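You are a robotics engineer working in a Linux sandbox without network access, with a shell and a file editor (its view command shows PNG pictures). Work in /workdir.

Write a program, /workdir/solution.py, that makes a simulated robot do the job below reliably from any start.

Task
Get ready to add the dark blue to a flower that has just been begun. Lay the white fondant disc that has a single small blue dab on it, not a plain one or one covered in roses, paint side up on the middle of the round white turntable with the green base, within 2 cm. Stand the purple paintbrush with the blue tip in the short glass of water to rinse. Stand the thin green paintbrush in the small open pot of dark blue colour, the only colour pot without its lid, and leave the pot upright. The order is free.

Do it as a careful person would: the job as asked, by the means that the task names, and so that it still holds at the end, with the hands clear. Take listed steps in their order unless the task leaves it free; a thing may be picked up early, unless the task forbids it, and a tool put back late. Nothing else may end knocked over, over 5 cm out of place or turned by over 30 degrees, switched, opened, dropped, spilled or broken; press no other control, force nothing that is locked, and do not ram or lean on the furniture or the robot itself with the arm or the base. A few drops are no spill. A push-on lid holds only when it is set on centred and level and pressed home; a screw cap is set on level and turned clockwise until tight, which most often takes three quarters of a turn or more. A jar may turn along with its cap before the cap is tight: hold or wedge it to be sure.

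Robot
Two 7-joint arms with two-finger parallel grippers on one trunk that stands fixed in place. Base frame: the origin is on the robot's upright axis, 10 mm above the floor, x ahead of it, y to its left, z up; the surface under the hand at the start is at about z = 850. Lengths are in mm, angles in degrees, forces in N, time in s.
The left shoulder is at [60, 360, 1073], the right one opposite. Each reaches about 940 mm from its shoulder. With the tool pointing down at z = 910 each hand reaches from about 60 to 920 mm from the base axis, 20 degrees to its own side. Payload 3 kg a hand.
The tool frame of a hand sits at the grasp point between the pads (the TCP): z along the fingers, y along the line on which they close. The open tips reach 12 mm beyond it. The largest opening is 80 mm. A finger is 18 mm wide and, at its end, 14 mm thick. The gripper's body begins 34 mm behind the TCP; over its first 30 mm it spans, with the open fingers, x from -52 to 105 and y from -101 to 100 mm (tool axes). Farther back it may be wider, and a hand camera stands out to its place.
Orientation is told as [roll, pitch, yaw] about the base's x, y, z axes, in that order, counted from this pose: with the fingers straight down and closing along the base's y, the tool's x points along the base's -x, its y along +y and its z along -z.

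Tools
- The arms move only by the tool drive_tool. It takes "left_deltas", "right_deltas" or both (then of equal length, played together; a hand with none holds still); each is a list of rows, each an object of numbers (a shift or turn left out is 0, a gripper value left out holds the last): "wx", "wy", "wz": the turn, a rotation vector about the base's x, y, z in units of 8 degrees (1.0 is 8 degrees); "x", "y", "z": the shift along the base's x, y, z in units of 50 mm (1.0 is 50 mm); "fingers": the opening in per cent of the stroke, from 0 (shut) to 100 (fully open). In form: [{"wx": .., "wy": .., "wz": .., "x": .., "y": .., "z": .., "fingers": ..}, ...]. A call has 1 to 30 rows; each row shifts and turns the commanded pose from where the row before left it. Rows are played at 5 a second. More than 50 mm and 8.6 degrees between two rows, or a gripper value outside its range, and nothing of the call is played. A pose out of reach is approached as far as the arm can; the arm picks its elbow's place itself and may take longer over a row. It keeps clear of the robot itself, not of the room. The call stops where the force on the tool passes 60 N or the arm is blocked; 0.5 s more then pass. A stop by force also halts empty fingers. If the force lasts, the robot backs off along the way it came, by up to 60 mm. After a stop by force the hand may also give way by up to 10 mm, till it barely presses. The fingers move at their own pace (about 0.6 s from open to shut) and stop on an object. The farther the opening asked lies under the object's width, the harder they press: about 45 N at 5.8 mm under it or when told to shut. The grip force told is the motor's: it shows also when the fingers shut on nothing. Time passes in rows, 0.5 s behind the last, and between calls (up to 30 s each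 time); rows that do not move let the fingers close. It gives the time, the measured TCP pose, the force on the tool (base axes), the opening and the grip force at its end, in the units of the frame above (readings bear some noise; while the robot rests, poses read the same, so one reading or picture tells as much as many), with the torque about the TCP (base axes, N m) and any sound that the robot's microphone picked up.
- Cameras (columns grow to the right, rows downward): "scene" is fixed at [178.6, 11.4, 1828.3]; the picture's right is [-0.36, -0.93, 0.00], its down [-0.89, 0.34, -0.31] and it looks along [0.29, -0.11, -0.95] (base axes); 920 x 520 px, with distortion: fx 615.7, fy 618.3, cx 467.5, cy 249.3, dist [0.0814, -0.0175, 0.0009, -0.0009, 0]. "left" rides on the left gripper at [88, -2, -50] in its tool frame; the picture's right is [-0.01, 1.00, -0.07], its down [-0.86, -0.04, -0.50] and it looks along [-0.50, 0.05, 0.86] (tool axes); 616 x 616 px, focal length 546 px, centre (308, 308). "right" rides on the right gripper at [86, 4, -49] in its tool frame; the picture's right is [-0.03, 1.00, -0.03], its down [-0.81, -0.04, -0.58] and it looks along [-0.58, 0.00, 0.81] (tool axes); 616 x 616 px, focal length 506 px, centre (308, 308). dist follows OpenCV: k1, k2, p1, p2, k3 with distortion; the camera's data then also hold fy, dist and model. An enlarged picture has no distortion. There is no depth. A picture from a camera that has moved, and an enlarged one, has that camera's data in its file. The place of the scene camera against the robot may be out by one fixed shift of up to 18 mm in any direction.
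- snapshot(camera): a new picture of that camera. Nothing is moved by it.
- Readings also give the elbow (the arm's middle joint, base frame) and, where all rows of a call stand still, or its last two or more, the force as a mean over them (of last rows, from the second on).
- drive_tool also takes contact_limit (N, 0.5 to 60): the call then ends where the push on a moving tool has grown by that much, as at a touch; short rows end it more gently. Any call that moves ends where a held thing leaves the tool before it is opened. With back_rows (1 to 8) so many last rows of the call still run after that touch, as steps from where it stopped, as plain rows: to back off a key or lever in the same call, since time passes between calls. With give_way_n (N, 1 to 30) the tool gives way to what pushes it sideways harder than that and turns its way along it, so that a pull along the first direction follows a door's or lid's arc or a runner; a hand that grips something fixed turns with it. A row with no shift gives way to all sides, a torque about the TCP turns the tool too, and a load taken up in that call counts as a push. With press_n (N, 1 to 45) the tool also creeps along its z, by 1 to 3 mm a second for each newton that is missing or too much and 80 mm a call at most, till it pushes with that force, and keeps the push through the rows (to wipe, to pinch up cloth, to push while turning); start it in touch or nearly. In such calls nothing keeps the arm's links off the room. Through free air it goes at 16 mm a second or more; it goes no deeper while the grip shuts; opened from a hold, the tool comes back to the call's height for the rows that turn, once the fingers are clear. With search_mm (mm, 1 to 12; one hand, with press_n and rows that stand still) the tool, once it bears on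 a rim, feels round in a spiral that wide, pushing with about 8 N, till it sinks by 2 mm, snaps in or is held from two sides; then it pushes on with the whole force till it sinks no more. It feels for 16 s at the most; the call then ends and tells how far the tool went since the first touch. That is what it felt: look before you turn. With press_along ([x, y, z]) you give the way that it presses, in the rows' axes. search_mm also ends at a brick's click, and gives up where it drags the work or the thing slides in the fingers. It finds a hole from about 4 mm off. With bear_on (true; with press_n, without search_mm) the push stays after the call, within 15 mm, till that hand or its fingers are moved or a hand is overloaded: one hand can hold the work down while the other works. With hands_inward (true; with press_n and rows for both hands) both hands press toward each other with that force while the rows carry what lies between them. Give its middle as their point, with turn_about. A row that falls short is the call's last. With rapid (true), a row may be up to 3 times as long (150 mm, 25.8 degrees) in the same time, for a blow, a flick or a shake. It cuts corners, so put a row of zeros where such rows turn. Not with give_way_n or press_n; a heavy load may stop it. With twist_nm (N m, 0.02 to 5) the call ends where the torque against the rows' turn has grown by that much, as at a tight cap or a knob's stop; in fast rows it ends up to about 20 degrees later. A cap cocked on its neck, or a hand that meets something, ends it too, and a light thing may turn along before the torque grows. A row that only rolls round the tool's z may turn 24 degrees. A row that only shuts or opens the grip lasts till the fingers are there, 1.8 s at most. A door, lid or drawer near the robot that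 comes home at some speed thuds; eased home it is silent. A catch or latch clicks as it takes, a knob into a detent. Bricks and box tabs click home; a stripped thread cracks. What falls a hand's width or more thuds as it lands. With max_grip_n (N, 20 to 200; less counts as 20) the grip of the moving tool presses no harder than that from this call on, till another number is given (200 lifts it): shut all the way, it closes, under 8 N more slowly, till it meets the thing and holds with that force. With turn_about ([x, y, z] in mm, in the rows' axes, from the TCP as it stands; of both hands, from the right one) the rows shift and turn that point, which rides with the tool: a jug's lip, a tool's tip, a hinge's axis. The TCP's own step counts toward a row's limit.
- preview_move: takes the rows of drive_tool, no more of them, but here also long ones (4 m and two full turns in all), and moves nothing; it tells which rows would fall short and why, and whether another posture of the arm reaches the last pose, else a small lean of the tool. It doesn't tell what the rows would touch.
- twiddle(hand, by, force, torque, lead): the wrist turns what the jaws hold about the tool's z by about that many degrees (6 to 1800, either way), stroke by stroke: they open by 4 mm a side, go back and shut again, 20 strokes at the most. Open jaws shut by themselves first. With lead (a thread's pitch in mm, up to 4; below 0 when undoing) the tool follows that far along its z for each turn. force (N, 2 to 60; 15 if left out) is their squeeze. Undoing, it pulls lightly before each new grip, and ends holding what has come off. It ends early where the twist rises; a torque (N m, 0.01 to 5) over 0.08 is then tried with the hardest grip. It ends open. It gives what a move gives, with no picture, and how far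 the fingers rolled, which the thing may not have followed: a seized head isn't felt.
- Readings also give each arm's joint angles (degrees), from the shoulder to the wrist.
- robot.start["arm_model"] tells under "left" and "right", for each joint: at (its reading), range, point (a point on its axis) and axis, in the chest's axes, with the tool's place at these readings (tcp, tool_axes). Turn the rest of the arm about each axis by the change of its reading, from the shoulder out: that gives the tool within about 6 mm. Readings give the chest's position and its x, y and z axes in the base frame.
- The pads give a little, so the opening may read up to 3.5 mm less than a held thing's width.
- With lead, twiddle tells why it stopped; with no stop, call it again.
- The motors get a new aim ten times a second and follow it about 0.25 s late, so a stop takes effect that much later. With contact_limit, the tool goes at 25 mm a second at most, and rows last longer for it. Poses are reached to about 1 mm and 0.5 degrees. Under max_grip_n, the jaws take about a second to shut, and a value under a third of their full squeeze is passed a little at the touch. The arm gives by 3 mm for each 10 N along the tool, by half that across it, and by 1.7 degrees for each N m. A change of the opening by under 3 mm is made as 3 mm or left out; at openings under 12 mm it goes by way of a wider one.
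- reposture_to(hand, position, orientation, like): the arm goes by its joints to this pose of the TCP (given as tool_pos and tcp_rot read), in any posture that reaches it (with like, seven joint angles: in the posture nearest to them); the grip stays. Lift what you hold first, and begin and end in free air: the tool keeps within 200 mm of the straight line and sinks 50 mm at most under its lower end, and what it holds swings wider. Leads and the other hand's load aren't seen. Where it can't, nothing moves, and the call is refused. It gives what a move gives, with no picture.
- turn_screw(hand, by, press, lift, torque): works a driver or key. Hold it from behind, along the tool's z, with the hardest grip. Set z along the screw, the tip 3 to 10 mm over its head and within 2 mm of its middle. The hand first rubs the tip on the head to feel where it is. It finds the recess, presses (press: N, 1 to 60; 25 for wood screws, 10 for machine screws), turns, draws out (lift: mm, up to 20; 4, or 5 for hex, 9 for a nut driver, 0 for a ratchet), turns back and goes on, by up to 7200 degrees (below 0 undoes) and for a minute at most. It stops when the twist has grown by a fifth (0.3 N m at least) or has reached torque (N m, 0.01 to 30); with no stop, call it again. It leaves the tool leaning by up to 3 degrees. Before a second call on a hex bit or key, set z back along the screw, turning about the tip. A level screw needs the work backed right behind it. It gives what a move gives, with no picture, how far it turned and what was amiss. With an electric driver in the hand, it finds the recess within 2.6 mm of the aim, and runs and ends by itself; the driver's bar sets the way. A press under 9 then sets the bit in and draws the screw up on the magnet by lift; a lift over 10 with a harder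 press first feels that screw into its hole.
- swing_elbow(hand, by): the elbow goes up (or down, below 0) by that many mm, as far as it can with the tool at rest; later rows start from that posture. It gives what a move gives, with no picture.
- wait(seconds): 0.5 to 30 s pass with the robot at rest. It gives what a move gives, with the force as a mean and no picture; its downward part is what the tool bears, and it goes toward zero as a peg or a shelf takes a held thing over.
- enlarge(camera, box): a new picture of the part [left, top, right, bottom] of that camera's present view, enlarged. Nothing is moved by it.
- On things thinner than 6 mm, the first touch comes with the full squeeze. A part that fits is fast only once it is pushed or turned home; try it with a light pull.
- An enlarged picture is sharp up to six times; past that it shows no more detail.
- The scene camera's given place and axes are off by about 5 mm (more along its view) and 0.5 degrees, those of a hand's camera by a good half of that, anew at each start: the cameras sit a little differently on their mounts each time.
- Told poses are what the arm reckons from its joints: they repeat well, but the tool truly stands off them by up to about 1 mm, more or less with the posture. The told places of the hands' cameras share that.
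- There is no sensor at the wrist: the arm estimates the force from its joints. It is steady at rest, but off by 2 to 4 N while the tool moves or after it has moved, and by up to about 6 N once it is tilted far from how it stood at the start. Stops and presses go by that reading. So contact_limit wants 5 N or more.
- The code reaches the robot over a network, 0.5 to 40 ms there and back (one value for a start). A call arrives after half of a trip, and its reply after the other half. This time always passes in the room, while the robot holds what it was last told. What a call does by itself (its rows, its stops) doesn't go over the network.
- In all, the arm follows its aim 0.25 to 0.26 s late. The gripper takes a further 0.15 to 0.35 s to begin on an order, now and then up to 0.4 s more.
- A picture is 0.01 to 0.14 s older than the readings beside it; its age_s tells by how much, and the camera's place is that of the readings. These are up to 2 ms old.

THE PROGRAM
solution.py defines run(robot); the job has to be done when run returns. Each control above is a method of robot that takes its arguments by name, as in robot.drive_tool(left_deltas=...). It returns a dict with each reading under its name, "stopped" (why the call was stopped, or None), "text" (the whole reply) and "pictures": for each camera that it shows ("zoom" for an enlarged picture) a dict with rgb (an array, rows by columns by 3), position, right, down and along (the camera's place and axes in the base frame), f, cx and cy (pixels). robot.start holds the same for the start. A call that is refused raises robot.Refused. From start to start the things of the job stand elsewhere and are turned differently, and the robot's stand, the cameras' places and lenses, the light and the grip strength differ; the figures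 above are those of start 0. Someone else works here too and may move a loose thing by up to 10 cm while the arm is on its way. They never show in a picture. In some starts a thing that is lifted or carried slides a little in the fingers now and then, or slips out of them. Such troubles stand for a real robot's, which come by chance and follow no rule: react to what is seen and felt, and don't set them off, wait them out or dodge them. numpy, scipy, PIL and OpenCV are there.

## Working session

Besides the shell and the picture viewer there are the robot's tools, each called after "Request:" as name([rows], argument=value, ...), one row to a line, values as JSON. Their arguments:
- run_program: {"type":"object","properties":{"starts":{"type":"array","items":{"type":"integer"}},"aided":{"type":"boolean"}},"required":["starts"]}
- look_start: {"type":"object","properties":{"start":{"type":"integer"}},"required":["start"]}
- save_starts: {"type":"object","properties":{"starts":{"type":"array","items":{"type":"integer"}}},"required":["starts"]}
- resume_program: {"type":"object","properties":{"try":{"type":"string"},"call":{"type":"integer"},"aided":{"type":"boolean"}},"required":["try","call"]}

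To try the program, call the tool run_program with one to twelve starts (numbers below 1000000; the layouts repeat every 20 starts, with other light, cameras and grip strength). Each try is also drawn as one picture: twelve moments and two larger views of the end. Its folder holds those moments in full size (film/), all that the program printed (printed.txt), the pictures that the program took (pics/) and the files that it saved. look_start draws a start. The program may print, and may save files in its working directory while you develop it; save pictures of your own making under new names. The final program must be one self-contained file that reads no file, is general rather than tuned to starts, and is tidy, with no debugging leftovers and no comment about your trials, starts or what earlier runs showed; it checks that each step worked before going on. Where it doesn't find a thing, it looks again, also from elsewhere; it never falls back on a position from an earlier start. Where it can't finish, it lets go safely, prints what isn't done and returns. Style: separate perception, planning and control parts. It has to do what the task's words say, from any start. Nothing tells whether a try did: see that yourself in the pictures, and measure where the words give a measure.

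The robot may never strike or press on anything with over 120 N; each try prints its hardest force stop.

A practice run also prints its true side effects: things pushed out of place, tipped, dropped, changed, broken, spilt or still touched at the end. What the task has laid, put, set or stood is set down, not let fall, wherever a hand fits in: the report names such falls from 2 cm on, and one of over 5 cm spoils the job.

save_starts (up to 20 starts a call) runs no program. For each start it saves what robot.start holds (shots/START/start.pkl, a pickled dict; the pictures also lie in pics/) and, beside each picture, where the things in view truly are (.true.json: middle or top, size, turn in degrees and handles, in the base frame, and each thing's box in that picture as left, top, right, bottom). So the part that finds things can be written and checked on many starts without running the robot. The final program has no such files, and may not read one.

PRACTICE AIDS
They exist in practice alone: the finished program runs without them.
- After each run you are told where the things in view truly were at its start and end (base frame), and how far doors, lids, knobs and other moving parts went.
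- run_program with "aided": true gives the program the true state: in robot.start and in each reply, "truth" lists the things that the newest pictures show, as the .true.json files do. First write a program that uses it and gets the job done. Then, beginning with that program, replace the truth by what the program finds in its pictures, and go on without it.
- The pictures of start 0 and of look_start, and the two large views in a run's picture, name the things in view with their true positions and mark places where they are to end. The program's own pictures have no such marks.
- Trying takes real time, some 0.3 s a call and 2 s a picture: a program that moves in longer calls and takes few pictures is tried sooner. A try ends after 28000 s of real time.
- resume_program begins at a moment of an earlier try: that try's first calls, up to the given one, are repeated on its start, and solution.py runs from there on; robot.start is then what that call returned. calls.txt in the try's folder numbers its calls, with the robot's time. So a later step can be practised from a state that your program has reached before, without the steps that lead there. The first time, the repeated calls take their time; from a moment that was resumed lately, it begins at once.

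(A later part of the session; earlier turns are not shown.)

Request:
run_program(starts=[2,3,4,5,6,17], aided=true)

```text
start 2: the program ran to its end; ended at 293 s after 153 calls; force stops 0; side effects: none; picture: runs/012_start2/film.png
truly, at the start (base frame, mm): part-painted topper middle [540.0, -24.0, 855.0], turned 171.0 degrees; turntable top top [496.0, -275.0, 902.0], turned -92.0 degrees; purple paintbrush middle [695.0, -81.0, 856.0], turned -59.0 degrees; water glass middle [657.0, -221.0, 892.0], turned 50.0 degrees; green liner brush middle [517.0, 251.0, 856.0], turned -92.0 degrees; gel colour pot middle [580.0, 76.0, 870.0], turned -126.0 degrees; turntable plate middle [496.0, -275.0, 897.0], turned to -0.0 degrees (shut 0.0, open 360.0); icing turntable middle [496.0, -275.0, 871.0], turned -92.0 degrees; orange wash brush middle [659.0, -383.0, 856.0], turned 177.0 degrees; fondant lump middle [675.0, 359.0, 863.0]; paint palette middle [770.0, 130.0, 860.0], turned -44.0 degrees; pink dusting brush middle [663.0, -428.0, 856.0], turned 173.0 degrees; gold dust pan middle [772.0, -209.0, 859.0], turned -62.0 degrees; cocktail stick middle [758.0, 306.0, 857.0], turned -34.0 degrees; cocktail stick middle [769.0, 298.0, 857.0], turned -34.0 degrees; stick dish middle [774.0, 295.0, 857.0], turned -124.0 degrees
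truly, at the end (base frame, mm): part-painted topper middle [494.0, -276.0, 905.0], turned 172.0 degrees; turntable top top [496.0, -275.0, 902.0], turned -91.0 degrees; purple paintbrush middle [671.0, -233.0, 922.0], turned 141.0 degrees; water glass middle [657.0, -221.0, 892.0], turned 50.0 degrees; green liner brush middle [579.0, 48.0, 916.0], turned 70.0 degrees; gel colour pot middle [580.0, 77.0, 870.0], turned -128.0 degrees; turntable plate middle [496.0, -275.0, 897.0], turned to 1.0 degrees (shut 0.0, open 360.0); icing turntable middle [496.0, -275.0, 871.0], turned -92.0 degrees
truly, parts that move: turntable plate turns from 0 (shut) to 360 (open) degrees: -0 at the start, -0 to 1.1 on the way, 1 at the end
Done: dabbed disc to turntable
Done: purple brush to water glass
Done: green brush to open colour pot

start 3: the program ran to its end; ended at 235 s after 136 calls; force stops 0; side effects: none; picture: runs/012_start3/film.png
truly, at the start (base frame, mm): part-painted topper middle [606.0, 120.0, 857.0], turned -2.0 degrees; turntable top top [490.0, -297.0, 905.0], turned -89.0 degrees; purple paintbrush middle [678.0, -92.0, 859.0], turned -56.0 degrees; water glass middle [371.0, -92.0, 895.0], turned 62.0 degrees; green liner brush middle [481.0, 229.0, 859.0], turned -89.0 degrees; gel colour pot middle [384.0, -211.0, 873.0], turned 71.0 degrees; turntable plate middle [490.0, -297.0, 899.0], turned to -0.0 degrees (shut 0.0, open 360.0); icing turntable middle [490.0, -297.0, 874.0], turned -89.0 degrees; orange wash brush middle [658.0, -395.0, 859.0], turned 180.0 degrees; paint palette middle [747.0, 122.0, 862.0], turned -76.0 degrees; pink dusting brush middle [665.0, -441.0, 859.0], turned 176.0 degrees; plain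 topper middle [720.0, -61.0, 857.0], turned -91.0 degrees; fondant lump middle [633.0, 346.0, 866.0]; gold dust pan middle [792.0, -192.0, 861.0], turned -33.0 degrees; purple lid middle [859.0, -226.0, 889.0], turned -78.0 degrees; cocktail stick middle [732.0, 322.0, 860.0], turned -4.0 degrees
truly, at the end (base frame, mm): part-painted topper middle [490.0, -295.0, 907.0], turned -1.0 degrees; turntable top top [490.0, -297.0, 905.0], turned -89.0 degrees; purple paintbrush middle [361.0, -76.0, 925.0], turned -57.0 degrees; water glass middle [371.0, -92.0, 895.0], turned 62.0 degrees; green liner brush middle [364.0, -225.0, 916.0], turned 45.0 degrees; gel colour pot middle [387.0, -208.0, 873.0], turned 73.0 degrees; turntable plate middle [490.0, -297.0, 899.0], turned to -0.2 degrees (shut 0.0, open 360.0); icing turntable middle [490.0, -297.0, 874.0], turned -89.0 degrees
truly, parts that move: turntable plate turns from 0 (shut) to 360 (open) degrees: -0 at the start, -0.2 to -0 on the way, -0.2 at the end
dabbed disc: the dabbed disc is not under the hand
Done: dabbed disc to turntable
Done: purple brush to water glass
Done: green brush to open colour pot

start 4: the program ran to its end; ended at 644 s after 312 calls; force stops 0; side effects: gel blue tipped; gel blue was pushed out of place; picture: runs/012_start4/film.png
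truly, at the start (base frame, mm): part-painted topper middle [498.0, 109.0, 866.0], turned 74.0 degrees; turntable top top [501.0, -292.0, 914.0], turned -85.0 degrees; purple paintbrush middle [675.0, -76.0, 868.0], turned -52.0 degrees; water glass middle [495.0, -101.0, 904.0], turned -20.0 degrees; green liner brush middle [458.0, 232.0, 868.0], turned -85.0 degrees; gel colour pot middle [323.0, 181.0, 882.0], turned 59.0 degrees; turntable plate middle [501.0, -292.0, 909.0], turned to -0.0 degrees (shut 0.0, open 360.0); fondant lump middle [602.0, 359.0, 875.0]; cocktail stick middle [732.0, 317.0, 869.0], turned 6.0 degrees; cocktail stick middle [745.0, 318.0, 869.0], turned 6.0 degrees; icing turntable middle [501.0, -292.0, 883.0], turned -85.0 degrees; paint palette middle [735.0, 146.0, 871.0], turned -71.0 degrees; stick dish middle [752.0, 319.0, 868.0], turned -84.0 degrees; cocktail stick middle [758.0, 320.0, 869.0], turned 5.0 degrees; cocktail stick middle [772.0, 321.0, 869.0], turned 7.0 degrees; orange wash brush middle [675.0, -379.0, 868.0], turned -176.0 degrees
truly, at the end (base frame, mm): part-painted topper middle [502.0, -290.0, 916.0], turned 66.0 degrees; turntable top top [501.0, -292.0, 914.0], turned -85.0 degrees; purple paintbrush middle [511.0, -107.0, 931.0], turned -179.0 degrees; water glass middle [496.0, -102.0, 904.0], turned -20.0 degrees; green liner brush middle [459.0, 233.0, 869.0], turned -124.0 degrees; gel colour pot middle [457.0, 283.0, 880.0], turned 9.0 degrees; turntable plate middle [501.0, -292.0, 909.0], turned to -0.1 degrees (shut 0.0, open 360.0); icing turntable middle [501.0, -292.0, 883.0], turned -85.0 degrees
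truly, parts that move: turntable plate turns from 0 (shut) to 360 (open) degrees: -0 at the start, -0.1 to -0 on the way, -0.1 at the end
dabbed disc: the dabbed disc is not under the hand
green brush: stopped in row 8 (left hand): the force on the tool changed by as much as was asked; the commanded pose now lies on the row's line, as far along asgreen brush: the open colour pot is nowhere to be seen
green brush: the open colour pot is nowhere to be seen
Done: dabbed disc to turntable
Done: purple brush to water glass
Not done: green brush to open colour pot

start 5: the program ran to its end; ended at 478 s after 237 calls; force stops 0; side effects: gel blue tipped; gel blue was pushed out of place; picture: runs/012_start5/film.png
truly, at the start (base frame, mm): part-painted topper middle [590.0, 62.0, 864.0], turned 27.0 degrees; turntable top top [530.0, -270.0, 912.0], turned -91.0 degrees; purple paintbrush middle [723.0, -71.0, 866.0], turned -57.0 degrees; water glass middle [555.0, -141.0, 902.0], turned -53.0 degrees; green liner brush middle [535.0, 256.0, 866.0], turned -91.0 degrees; gel colour pot middle [382.0, 248.0, 880.0], turned 131.0 degrees; turntable plate middle [530.0, -270.0, 907.0], turned to -0.0 degrees (shut 0.0, open 360.0); icing turntable middle [530.0, -270.0, 881.0], turned -91.0 degrees; orange wash brush middle [696.0, -373.0, 866.0], turned 178.0 degrees; gold dust pan middle [786.0, -215.0, 869.0], turned -69.0 degrees; pink dusting brush middle [701.0, -419.0, 866.0], turned 174.0 degrees; fondant lump middle [690.0, 369.0, 873.0]
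truly, at the end (base frame, mm): part-painted topper middle [531.0, -268.0, 914.0], turned 58.0 degrees; turntable top top [530.0, -270.0, 912.0], turned -90.0 degrees; purple paintbrush middle [558.0, -123.0, 932.0], turned -100.0 degrees; water glass middle [555.0, -141.0, 902.0], turned -53.0 degrees; green liner brush middle [487.0, 24.0, 868.0], turned -124.0 degrees; gel colour pot middle [531.0, 49.0, 878.0], turned 117.0 degrees; turntable plate middle [530.0, -270.0, 907.0], turned to 0.1 degrees (shut 0.0, open 360.0); icing turntable middle [530.0, -270.0, 881.0], turned -91.0 degrees
truly, parts that move: turntable plate turns from 0 (shut) to 360 (open) degrees: -0 at the start, -0 to 0.1 on the way, 0.1 at the end
green brush: stopped in row 7 (left hand): the force on the tool changed by as much as was asked; the commanded pose now lies on the row's line, as far along asgreen brush: the green brush has to be taken in another way
green brush: there is no clear way to take the green brush
green brush: the green brush is nowhere to be seen
Done: dabbed disc to turntable
Done: purple brush to water glass
Not done: green brush to open colour pot

start 6: the program ran to its end; ended at 236 s after 135 calls; force stops 0; side effects: none; picture: runs/012_start6/film.png
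truly, at the start (base frame, mm): part-painted topper middle [511.0, 113.0, 870.0], turned 110.0 degrees; turntable top top [564.0, -229.0, 917.0], turned -85.0 degrees; purple paintbrush middle [735.0, -11.0, 871.0], turned -51.0 degrees; water glass middle [610.0, -42.0, 907.0], turned 35.0 degrees; green liner brush middle [515.0, 295.0, 871.0], turned -85.0 degrees; gel colour pot middle [618.0, 273.0, 885.0], turned -152.0 degrees; turntable plate middle [564.0, -229.0, 912.0], turned to -0.0 degrees (shut 0.0, open 360.0); icing turntable middle [564.0, -229.0, 886.0], turned -85.0 degrees; fondant lump middle [657.0, 423.0, 879.0]; orange wash brush middle [739.0, -314.0, 871.0], turned -176.0 degrees; plain topper middle [768.0, 25.0, 870.0], turned -117.0 degrees; fondant rolling pin middle [689.0, 523.0, 880.0], turned 98.0 degrees; cocktail stick middle [764.0, 380.0, 872.0], turned 9.0 degrees; gold dust pan middle [842.0, -92.0, 874.0], turned -30.0 degrees
truly, at the end (base frame, mm): part-painted topper middle [566.0, -231.0, 920.0], turned 110.0 degrees; turntable top top [564.0, -229.0, 917.0], turned -84.0 degrees; purple paintbrush middle [599.0, -27.0, 937.0], turned -55.0 degrees; water glass middle [610.0, -42.0, 907.0], turned 35.0 degrees; green liner brush middle [623.0, 247.0, 932.0], turned 96.0 degrees; gel colour pot middle [618.0, 275.0, 885.0], turned -152.0 degrees; turntable plate middle [564.0, -229.0, 912.0], turned to 0.4 degrees (shut 0.0, open 360.0)
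truly, parts that move: turntable plate turns from 0 (shut) to 360 (open) degrees: -0 at the start, -0 to 0.5 on the way, 0.4 at the end
purple brush: the water glass is not where it was
Done: dabbed disc to turntable
Done: purple brush to water glass
Done: green brush to open colour pot

start 17: the program ran to its end; ended at 328 s after 172 calls; force stops 0; side effects: none; picture: runs/012_start17/film.png
truly, at the start (base frame, mm): part-painted topper middle [551.0, 231.0, 853.0], turned -173.0 degrees; turntable top top [534.0, -208.0, 901.0], turned -84.0 degrees; purple paintbrush middle [705.0, 12.0, 855.0], turned -51.0 degrees; water glass middle [706.0, -124.0, 891.0], turned -5.0 degrees; green liner brush middle [483.0, 316.0, 855.0], turned -84.0 degrees; gel colour pot middle [328.0, 190.0, 869.0], turned 48.0 degrees; turntable plate middle [534.0, -208.0, 895.0], turned to 0.0 degrees (shut 0.0, open 360.0); orange wash brush middle [710.0, -292.0, 855.0], turned -175.0 degrees; pink dusting brush middle [720.0, -337.0, 855.0], turned -179.0 degrees; gold dust pan middle [803.0, -124.0, 857.0], turned -121.0 degrees; purple lid middle [896.0, -107.0, 885.0], turned -73.0 degrees; red lid middle [923.0, -162.0, 885.0], turned -94.0 degrees; gel colour pot middle [896.0, -107.0, 869.0], turned -73.0 degrees; gel colour pot middle [923.0, -162.0, 869.0], turned -94.0 degrees; yellow lid middle [903.0, -48.0, 885.0], turned -77.0 degrees; plain topper middle [736.0, 52.0, 853.0], turned -84.0 degrees
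truly, at the end (base frame, mm): part-painted topper middle [534.0, -206.0, 903.0], turned -173.0 degrees; turntable top top [534.0, -208.0, 901.0], turned -84.0 degrees; purple paintbrush middle [709.0, -143.0, 920.0], turned 103.0 degrees; water glass middle [706.0, -124.0, 891.0], turned -5.0 degrees; green liner brush middle [301.0, 191.0, 914.0], turned -7.0 degrees; gel colour pot middle [329.0, 191.0, 869.0], turned 46.0 degrees; turntable plate middle [534.0, -208.0, 895.0], turned to 0.0 degrees (shut 0.0, open 360.0)
truly, parts that move: turntable plate turns from 0 (shut) to 360 (open) degrees: 0 at the start, 0 to 0 on the way, 0 at the end
purple brush: the water glass is not where it was
purple brush: the water glass is not where it was
Done: dabbed disc to turntable
Done: purple brush to water glass
Done: green brush to open colour pot
```

```bash
cd /workdir/dev && python3 sm.py 012; grep -h "ring turn" ../runs/012*/out.txt | cut -c10- | tr '\n' ' '
```

```text
012_start2 rel L36 tip15.4 z3.3 pt2 | disc 2 green 36 purple 38 pot 1mm -2deg grip 5.1 F 4
012_start3 rel L37 tip15.4 z3.1 pt2 | disc 2 green 39 purple 38 pot 4mm 2deg grip 4.4 F 4
      dabbed disc: the dabbed disc is not under the hand
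012_start4 [#114 nd): the force on the tool changed by as much] [#152 nd): the force on the tool changed by as much] [#156 nd): the force on the tool changed by as much] [#184 nd): the force on the tool changed by as much] [#208 nd): the force on the tool changed by as much] | disc 2 green 92 purple 41 pot 168mm -50deg grip 5.9 F 7
      dabbed disc: the dabbed disc is not under the hand
      green brush: stopped in row 8 (left hand): the force on the tool changed by as much as was asked; the commanded pose now lies on the row's line, as fa
      green brush: the open colour pot is nowhere to be seen
      green brush: the open colour pot is nowhere to be seen
      Not done: green brush to open colour pot
012_start5 [#109 nd): the force on the tool changed by as much] | disc 2 green 92 purple 38 pot 249mm -14deg grip 4.4 F 5
      green brush: stopped in row 7 (left hand): the force on the tool changed by as much as was asked; the commanded pose now lies on the row's line, as fa
      green brush: the green brush has to be taken in another way
      green brush: there is no clear way to take the green brush
      green brush: the green brush is nowhere to be seen
      Not done: green brush to open colour pot
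012_start6 rel L37 tip15.5 z4.1 pt2 | disc 3 green 35 purple 38 pot 2mm 0deg grip 4.4 F 4
      purple brush: the water glass is not where it was
012_start17 [#34 nd): the held thing left the tool; the comman] rel L37 tip17.9 z2.1 pt1 | disc 2 green 36 purple 39 pot 1mm -2deg grip 3.8 F 6
      purple brush: the water glass is not where it was
      purple brush: the water glass is not where it was
ing turntable ([0.3, -0.8], 1.0) ing turntable ([1.1, -1.6], 0.98) ing turntable ([1.5, 1.0], 1.0) ing turntable ([2.1, 0.6], 1.0) ing turntable ([0.0, -0.1], 1.0) ing turntable ([-0.6, -0.5], 0.93) ing turntable ([-1.2, -0.9], 0.97) ing turntable ([-0.8, -1.0], 0.96) ing turntable ([-0.2, -0.5], 1.0) ing turntable ([-0.3, -0.6], 1.0) ing turntable ([-1.3, 1.5], 1.0) ing turntable ([-1.1, 2.3], 1.0) 
```

```bash
cd /workdir && ls && wc -l src/* && ls dev
```

```text
dev
pics
runs
shots
solution.py
src
src_v1
start0
view
   18 src/00_head.py
  130 src/10_geometry.py
  105 src/15_things.py
  193 src/20_view.py
  271 src/30_find.py
  100 src/35_checks.py
   79 src/40_arm.py
  345 src/50_plan.py
  115 src/60_control.py
  411 src/70_job.py
 1767 total
_all.py
base.py
bexp.sh
build.sh
cal.py
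ed.py
exp_pot.py
exp_slip.py
inhand.py
lib.py
mont.py
recorder.py
sm.py
spy.py
t1.py
t2.py
t3.py
t4.py
t5.py
t6.py
t7.py
t8.py
tr.py
tracer.py
```

```bash
cd /workdir && cat src/70_job.py
```

```text
# =============================================================================
# The job
# =============================================================================

@dataclass
class Hold:
    """What the working hand holds, in its tool frame: as it was taken, and as it sits now."""
    grasp: Pose
    taken: object
    thing: object
    deliverable: bool
    trace: Trace = None


class Job:
    """One hand works at a time while the other rests."""

    TRIES = 7

    def __init__(self, robot):
        self.rig = Rig(robot)
        self.layout = Layout()
        self.hand = None
        self.hold = None
        self.last_view = None
        self.done = set()
        start = robot.start
        chest = Pose(np.array(start["chest position"], float), np.array(start["chest axes"], float).T)
        self.arms = {hand: Arm(start["arm_model"][hand], chest) for hand in HANDS}
        self.first_views = {hand: self.rig.view(hand, start["pictures"][hand]) for hand in HANDS}
        self.planner = self.make_planner()

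    def make_planner(self):
        views = {hand: self.rig.calibration.apply(view) for hand, view in self.first_views.items()}
        mounts = {hand: view.tool.inverse() @ view.pose for hand, view in views.items()}
        upper_sight = {hand: np.degrees(np.arctan2(view.middle[1], view.focal[1])) for hand, view in views.items()}
        return Planner(self.arms, mounts, upper_sight, self.layout)

    # ---- moving

    @property
    def pose(self):
        return self.rig.pose(self.hand)

    @property
    def held(self):
        return self.hold.thing if self.hold else None

    def move(self, *way, speed=60, guarded=False):
        self.rig.move(self.hand, self.arms[self.hand], way, speed, guarded)
        self.check_hold()

    def travel(self, end):
        way = self.planner.way(self.hand, self.pose, end, self.rig.opening(self.hand), self.held)
        self.move(*way, speed=120 if self.hold else 220)

    def use(self, hand):
        if self.hand not in (None, hand):
            self.travel(self.planner.rest(self.hand))
        self.hand = hand

    def check_hold(self):
        """If the load has left the fingers, reckon it to lie below them."""
        if self.hold and (self.rig.grip_force(self.hand) < 0.8 or self.rig.opening(self.hand) < 2.5):
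            lying = self.held.carried(self.hold.grasp)
            shift = at_height(self.pose.to_base(self.held.centre) - lying.centre, self.layout.table_z - lying.foot_z)
            self.layout.things[lying.kind] = lying.shifted(shift)
            self.hold = None
            raise Trouble(f"the {lying.kind.name} has left the fingers")

    def withdraw(self):
        """After trouble: note whether the load is still there, and rise clear of the table's things."""
        with suppress(Trouble):
            self.check_hold()
        if self.hand and self.pose.origin[2] < self.layout.table_z + 110:
            with suppress(Trouble):
                self.move(Pose(at_height(self.pose.origin, self.layout.table_z + 115), self.pose.axes))

    # ---- looking

    def own_view(self, past_load=True):
        view = self.rig.view(self.hand)
        if self.hold and past_load:
            outline = self.held.carried(self.hold.grasp).balls()[:, :3]
            margins = box_corners([(-5, 5)] * 3 if isinstance(self.held, Brush) else [(-2, 2)] * 3)
            view.hide(self.pose.to_base(self.hold.grasp.to_local(outline)[:, None] + margins).reshape(-1, 3))
        return view

    def survey_views(self, variant):
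        views = []
        for hand in [self.hand] if self.hold else HANDS:
            self.use(hand)
            for pose in self.planner.survey(hand, variant):
                with suppress(Trouble):
                    self.travel(pose)
                views.append(self.own_view())
        if not self.hold:
            self.use(None)
        return views + [self.rig.view("scene")]

    def survey(self):
        """Calibrate the cameras on the table and find everything on it."""
        for hand in sorted(HANDS, key=lambda hand: abs(self.rig.pose(hand).origin[1]), reverse=True):
            self.use(hand)
        self.use(None)
        views = self.survey_views(0)
        if not self.rig.calibration.fit(views):
            views += self.survey_views(1)
            if not self.rig.calibration.fit(views):
                raise Trouble("the views of the table do not agree")
        self.planner = self.make_planner()
        layout = self.layout
        layout.table_z = self.rig.calibration.table_z
        for kind in itertools.chain(*DESTINATION.items()):
            for thing in find_in_all(views, kind, layout.table_z)[:1]:
                layout.things[kind] = thing
        others = [thing for kind in (PLAIN_DISC, *OTHER_BRUSHES) for thing in find_in_all(views, kind, layout.table_z)]
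        layout.others = [other for other in others
                         if all(level_gap(other.centre, thing.centre) > 15 for thing in layout.things.values())]
        layout.set_relief(*relief(views, layout.table_z))

    def look_at(self, target, unlike=()):
        """A close view of a point, by the hand that is best placed for it."""
        choices = []
        for hand in [self.hand] if self.hold else HANDS:
            choice = self.planner.look(hand, self.rig.pose(hand), target, self.rig.opening(hand), self.held, unlike)
            choices.append(choice and replace(choice, cost=choice.cost + (hand != self.hand)))
        choice = cheapest(choices)
        if choice:
            self.use(choice.hand)
            self.travel(choice.pose)
        self.last_view = self.own_view() if choice else self.rig.view("scene")
        self.note_moves(self.last_view)
        return self.last_view

    def note_moves(self, view):
        """Follow the tall things, should someone have moved them."""
        for kind in (GLASS, POT, TURNTABLE):
            known = self.layout.things.get(kind)
            found = [thing for thing in find(view, kind, self.layout.table_z) if thing.score > 0.8]
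            still_there = known and any(thing.same_as(known, 8) for thing in found)
            if found and not still_there and (not known or found[0].same_as(known, 130)):
                self.layout.things[kind] = found[0]

    def sightings(self, views, kind):
        """Things of that kind in the views; what can be carried may also lie on the turntable."""
        found = find_in_all(views, kind, self.layout.table_z)
        turntable = self.layout.things.get(TURNTABLE)
        if turntable and kind in DESTINATION:
            found = [thing for thing in find_in_all(views, kind, turntable.centre[2])
                     if level_gap(thing.centre, turntable.centre) < TURNTABLE.radius] + found
        return found

    def leads(self, kind):
        """Places worth a close look: where the thing was last seen, then what wider views turn up."""
        if kind in self.layout.things:
            yield self.layout.things[kind]
        yield from self.sightings([self.rig.view("scene")], kind)[:2]
        for variant in (0, 1, 2):
            yield from self.sightings(self.survey_views(variant), kind)[:2]

    def locate(self, kind):
        """Find the thing anew, from close by and in the middle of the picture."""
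        for lead in self.leads(kind):
            target, eyes = lead.centre, []
            for _ in range(3):
                view = self.look_at(target, eyes)
                found = self.sightings([view], kind)
                if not found:
                    eyes.append(view.pose.origin)
                    if len(eyes) == 2:
                        break
                    continue
                self.layout.things[kind] = thing = min(found, key=lambda thing: level_gap(thing.centre, target))
                if level_gap(thing.centre, target) < 30:
                    return thing
                target = thing.centre
        self.layout.things.pop(kind, None)
        raise Impossible(f"the {kind.name} is nowhere to be seen")

    # ---- taking

    def choose_grasp(self, thing):
        choice = self.planner.grasp_for(thing)
        if not choice:
            raise Impossible(f"there is no clear way to take the {thing.kind.name}")
        return choice

    def offset_in_sight(self, thing):
        """How far the thing under the hand lies from where it is thought to."""
        view = self.own_view()
        if thing.kind is DISC:
            ring = fit_ring(view, DISC, thing.centre, reach=5, least_seen=0.3)
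            offset = ring.centre - thing.centre if ring and ring.score > 0.6 else None
        else:
            offset = BrushStrip(view, thing).offset()
        if offset is None or np.linalg.norm(offset) > 7:
            raise Trouble(f"the {thing.kind.name} is not under the hand")
        return offset

    def take(self, kind):
        """Come down on the thing, making sure at each height that it still lies there; grip and lift it."""
        if DESTINATION[kind] not in self.layout.things:
            self.locate(DESTINATION[kind])
        likely = kind in self.layout.things and self.planner.grasp_for(self.layout.things[kind])
        if likely:
            self.use(likely.hand)
        thing = self.locate(kind)
        choice = self.choose_grasp(thing)
        self.use(choice.hand)
        grasp = choice.pose
        self.rig.set_opening(self.hand, self.planner.opening_for(kind))
        self.travel(grasp.shifted(Planner.HOVER * UP))
        for height, speed in ((14, 25), (2.5, 10)):
            offset = self.offset_in_sight(thing)
            thing, grasp = thing.shifted(offset), grasp.shifted(offset)
            self.move(grasp.shifted(height * UP), speed=speed, guarded=True)
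        self.rig.touch_down(self.hand, grasp.origin[2])
        self.rig.nudge_up(self.hand, 0.4)
        held = thing.shifted(self.offset_in_sight(thing)).carried(self.pose.inverse())
        try:
            held, trace = self.grip_disc(held) if kind is DISC else self.grip_brush(held, bool(choice.outcome))
        except Trouble:
            self.rig.release(self.hand, self.planner.opening_for(kind))
            raise
        self.hold = Hold(self.pose, held, held, bool(choice.outcome), trace)
        del self.layout.things[kind]
        self.move(self.pose.shifted(20 * UP), speed=30)

    def grip_disc(self, disc):
        if not self.rig.grip_softly(self.hand, 2 * DISC.radius):
            raise Trouble("the fingers did not close on the disc")
        return replace(disc, centre=disc.centre * [1, 0, 1]), None

    def grip_brush(self, brush, collar_in_view):
        self.rig.grip(self.hand)
        if not 2.5 < self.rig.opening(self.hand) < 11:
            raise Trouble(f"the fingers did not close on the {brush.kind.name}")
        brush = replace(brush, collar=brush.collar * [1, 0, 1], way=unit(brush.way * [1, 0, 1]))
        if not collar_in_view:
            return brush, None
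        trace = self.trace_in_hand(brush)
        return brush.shifted(trace.collar * brush.way), Trace(0.0, trace.root and trace.root - trace.collar)

    def trace_in_hand(self, held):
        trace = BrushStrip(self.own_view(past_load=False), held.carried(self.pose)).trace()
        if not trace:
            raise Trouble(f"the {held.kind.name} can't be made out in the fingers")
        return trace

    def review_brush(self):
        """See how the brush sits in the fingers now."""
        hold = self.hold
        grip = hold.taken.collar + hold.taken.way * ((FINGER_REACH * UP - hold.taken.collar) @ hold.taken.way)
        eye = self.planner.mounts[self.hand].origin
        hold.thing = slipped_brush(eye, grip, hold.taken, hold.trace, self.trace_in_hand(hold.taken))

    # ---- putting

    def lay(self, pose, place=None):
        """Set the held thing down flat, on the table or on a place whose rim is watched; let go and rise."""
        self.travel(pose.shifted(Planner.HOVER * UP))
        for height, speed in ((12, 25), (3, 10)):
            if place:
                self.check_rim(place, 0.12)
            self.move(pose.shifted(height * UP), speed=speed, guarded=True)
        self.rig.touch_down(self.hand, pose.origin[2])
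        self.rig.nudge_up(self.hand, 0.6)
        self.let_go(self.held.carried(self.pose))
        self.move(self.pose.shifted(Planner.HOVER * UP), speed=40)

    def let_go(self, outcome):
        self.rig.release(self.hand, self.planner.opening_for(outcome.kind))
        self.hold = None
        self.layout.things[outcome.kind] = outcome

    def set_aside(self):
        choice = self.planner.set_aside(self.hand, self.hold.grasp, self.held)
        pose = choice.pose if choice else self.hold.grasp
        try:
            self.lay(pose)
        except Trouble:
            self.layout.bare = self.layout.bare[level_gap(self.layout.bare, pose.origin) > 90]
            raise

    def choose_delivery(self):
        choice = self.planner.delivery(self.hand, self.hold.grasp, self.held)
        if not choice:
            self.hold.deliverable = False
            raise Trouble(f"the {self.held.kind.name} has to be taken in another way")
        return choice

    def check_rim(self, place, least_seen):
        """Make sure that the place's rim shows where it should, if that share of it is in view."""
        ring = fit_ring(self.own_view(), place.kind, place.centre, reach=4, least_seen=least_seen)
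        if ring and not (ring.score > 0.55 and ring.same_as(place, 4 + place.kind.radius / 20)):
            raise Trouble(f"the {place.kind.name} is not where it was")

    def deliver_disc(self, look_first):
        turntable = self.locate(TURNTABLE) if look_first else self.layout.things[TURNTABLE]
        self.lay(self.choose_delivery().pose, turntable)

    def deliver_brush(self):
        vessel = self.locate(DESTINATION[self.held.kind])
        self.review_brush()
        outcome = self.choose_delivery().outcome
        towards = bearing(-outcome.way)
        self.travel(self.planner.inserted(self.held, vessel, towards)[0].shifted(20 * UP))
        way_in = [self.pose]
        try:
            for stage in range(len(Planner.STAGES[vessel.kind])):
                self.review_brush()
                self.move(self.planner.inserted(self.held, vessel, towards)[stage], speed=20, guarded=True)
                way_in.append(self.pose)
                self.check_rim(vessel, 0.3)
        except Trouble:
            with suppress(Trouble):
                self.check_hold()
            with suppress(Trouble):
                self.move(*(way_in[::-1] if self.hold else [self.pose.backed(Planner.HOVER)]), speed=30)
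            raise
        self.let_go(outcome)
        self.move(self.pose.backed(Planner.HOVER), speed=50)

    # ---- checking

    def disc_on(self, turntable, views):
        discs = [disc for disc in find(views[-1], DISC, turntable.centre[2]) if disc.same_as(turntable, 12)]
        return discs[0] if discs else None

    def is_done(self, kind):
        """Whether the thing shows in its place, looked at from up to three sides."""
        place = self.locate(DESTINATION[kind])
        views = [self.last_view]
        while True:
            thing = self.disc_on(place, views) if kind is DISC else find_standing_brush(views[-2:], kind, place)
            if thing:
                self.layout.things[kind] = thing
            if thing or len(views) == 3:
                return bool(thing)
            views.append(self.look_at(place.centre, [view.pose.origin for view in views]))

    def may_be_done(self, kind):
        thing, place = self.layout.things.get(kind), self.layout.things.get(DESTINATION[kind])
        return bool(thing and place and level_gap(thing.centre, place.centre) < 70)

    # ---- the whole

    def carry(self, kind):
        """One try.  A thing that could not be delivered twice running is laid down to be taken anew."""
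        fresh = not self.hold
        if fresh:
            self.take(kind)
        deliverable, self.hold.deliverable = self.hold.deliverable, self.hold.deliverable and fresh
        if not deliverable:
            self.set_aside()
        elif kind is DISC:
            self.deliver_disc(look_first=not fresh)
        else:
            self.deliver_brush()

    def bring(self, kind):
        """Take the thing to its destination, unless it shows there already; try until it does."""
        self.done.discard(kind)
        for tries_left in range(self.TRIES, -1, -1):
            try:
                if self.may_be_done(kind) and self.is_done(kind):
                    self.done.add(kind)
                    break
                if tries_left:
                    self.carry(kind)
            except Trouble as trouble:
                print(f"{kind.name}: {trouble}")
                self.withdraw()
                if isinstance(trouble, Impossible):
                    break
        self.free_the_hand()

    def free_the_hand(self):
        for _ in range(self.TRIES):
            if self.hold:
                try:
                    self.set_aside()
                except Trouble:
                    self.withdraw()

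    def work(self):
        """Do each part, then go over them all once more, since a later part may have undone an earlier one."""
        self.survey()
        self.bring(DISC)
        brushes = self.planner.brush_order([PURPLE_BRUSH, GREEN_BRUSH])
        for kind in brushes + [DISC] + brushes:
            self.bring(kind)

    def stand_clear(self):
        self.free_the_hand()
        with suppress(Trouble):
            self.use(None)


def run(robot):
    job = Job(robot)
    try:
        job.work()
    except Trouble as trouble:
        print(f"Stopped: {trouble}")
    finally:
        job.stand_clear()
    for kind, place in DESTINATION.items():
        print(f"{'Done' if kind in job.done else 'Not done'}: {kind.name} to {place.name}")
```

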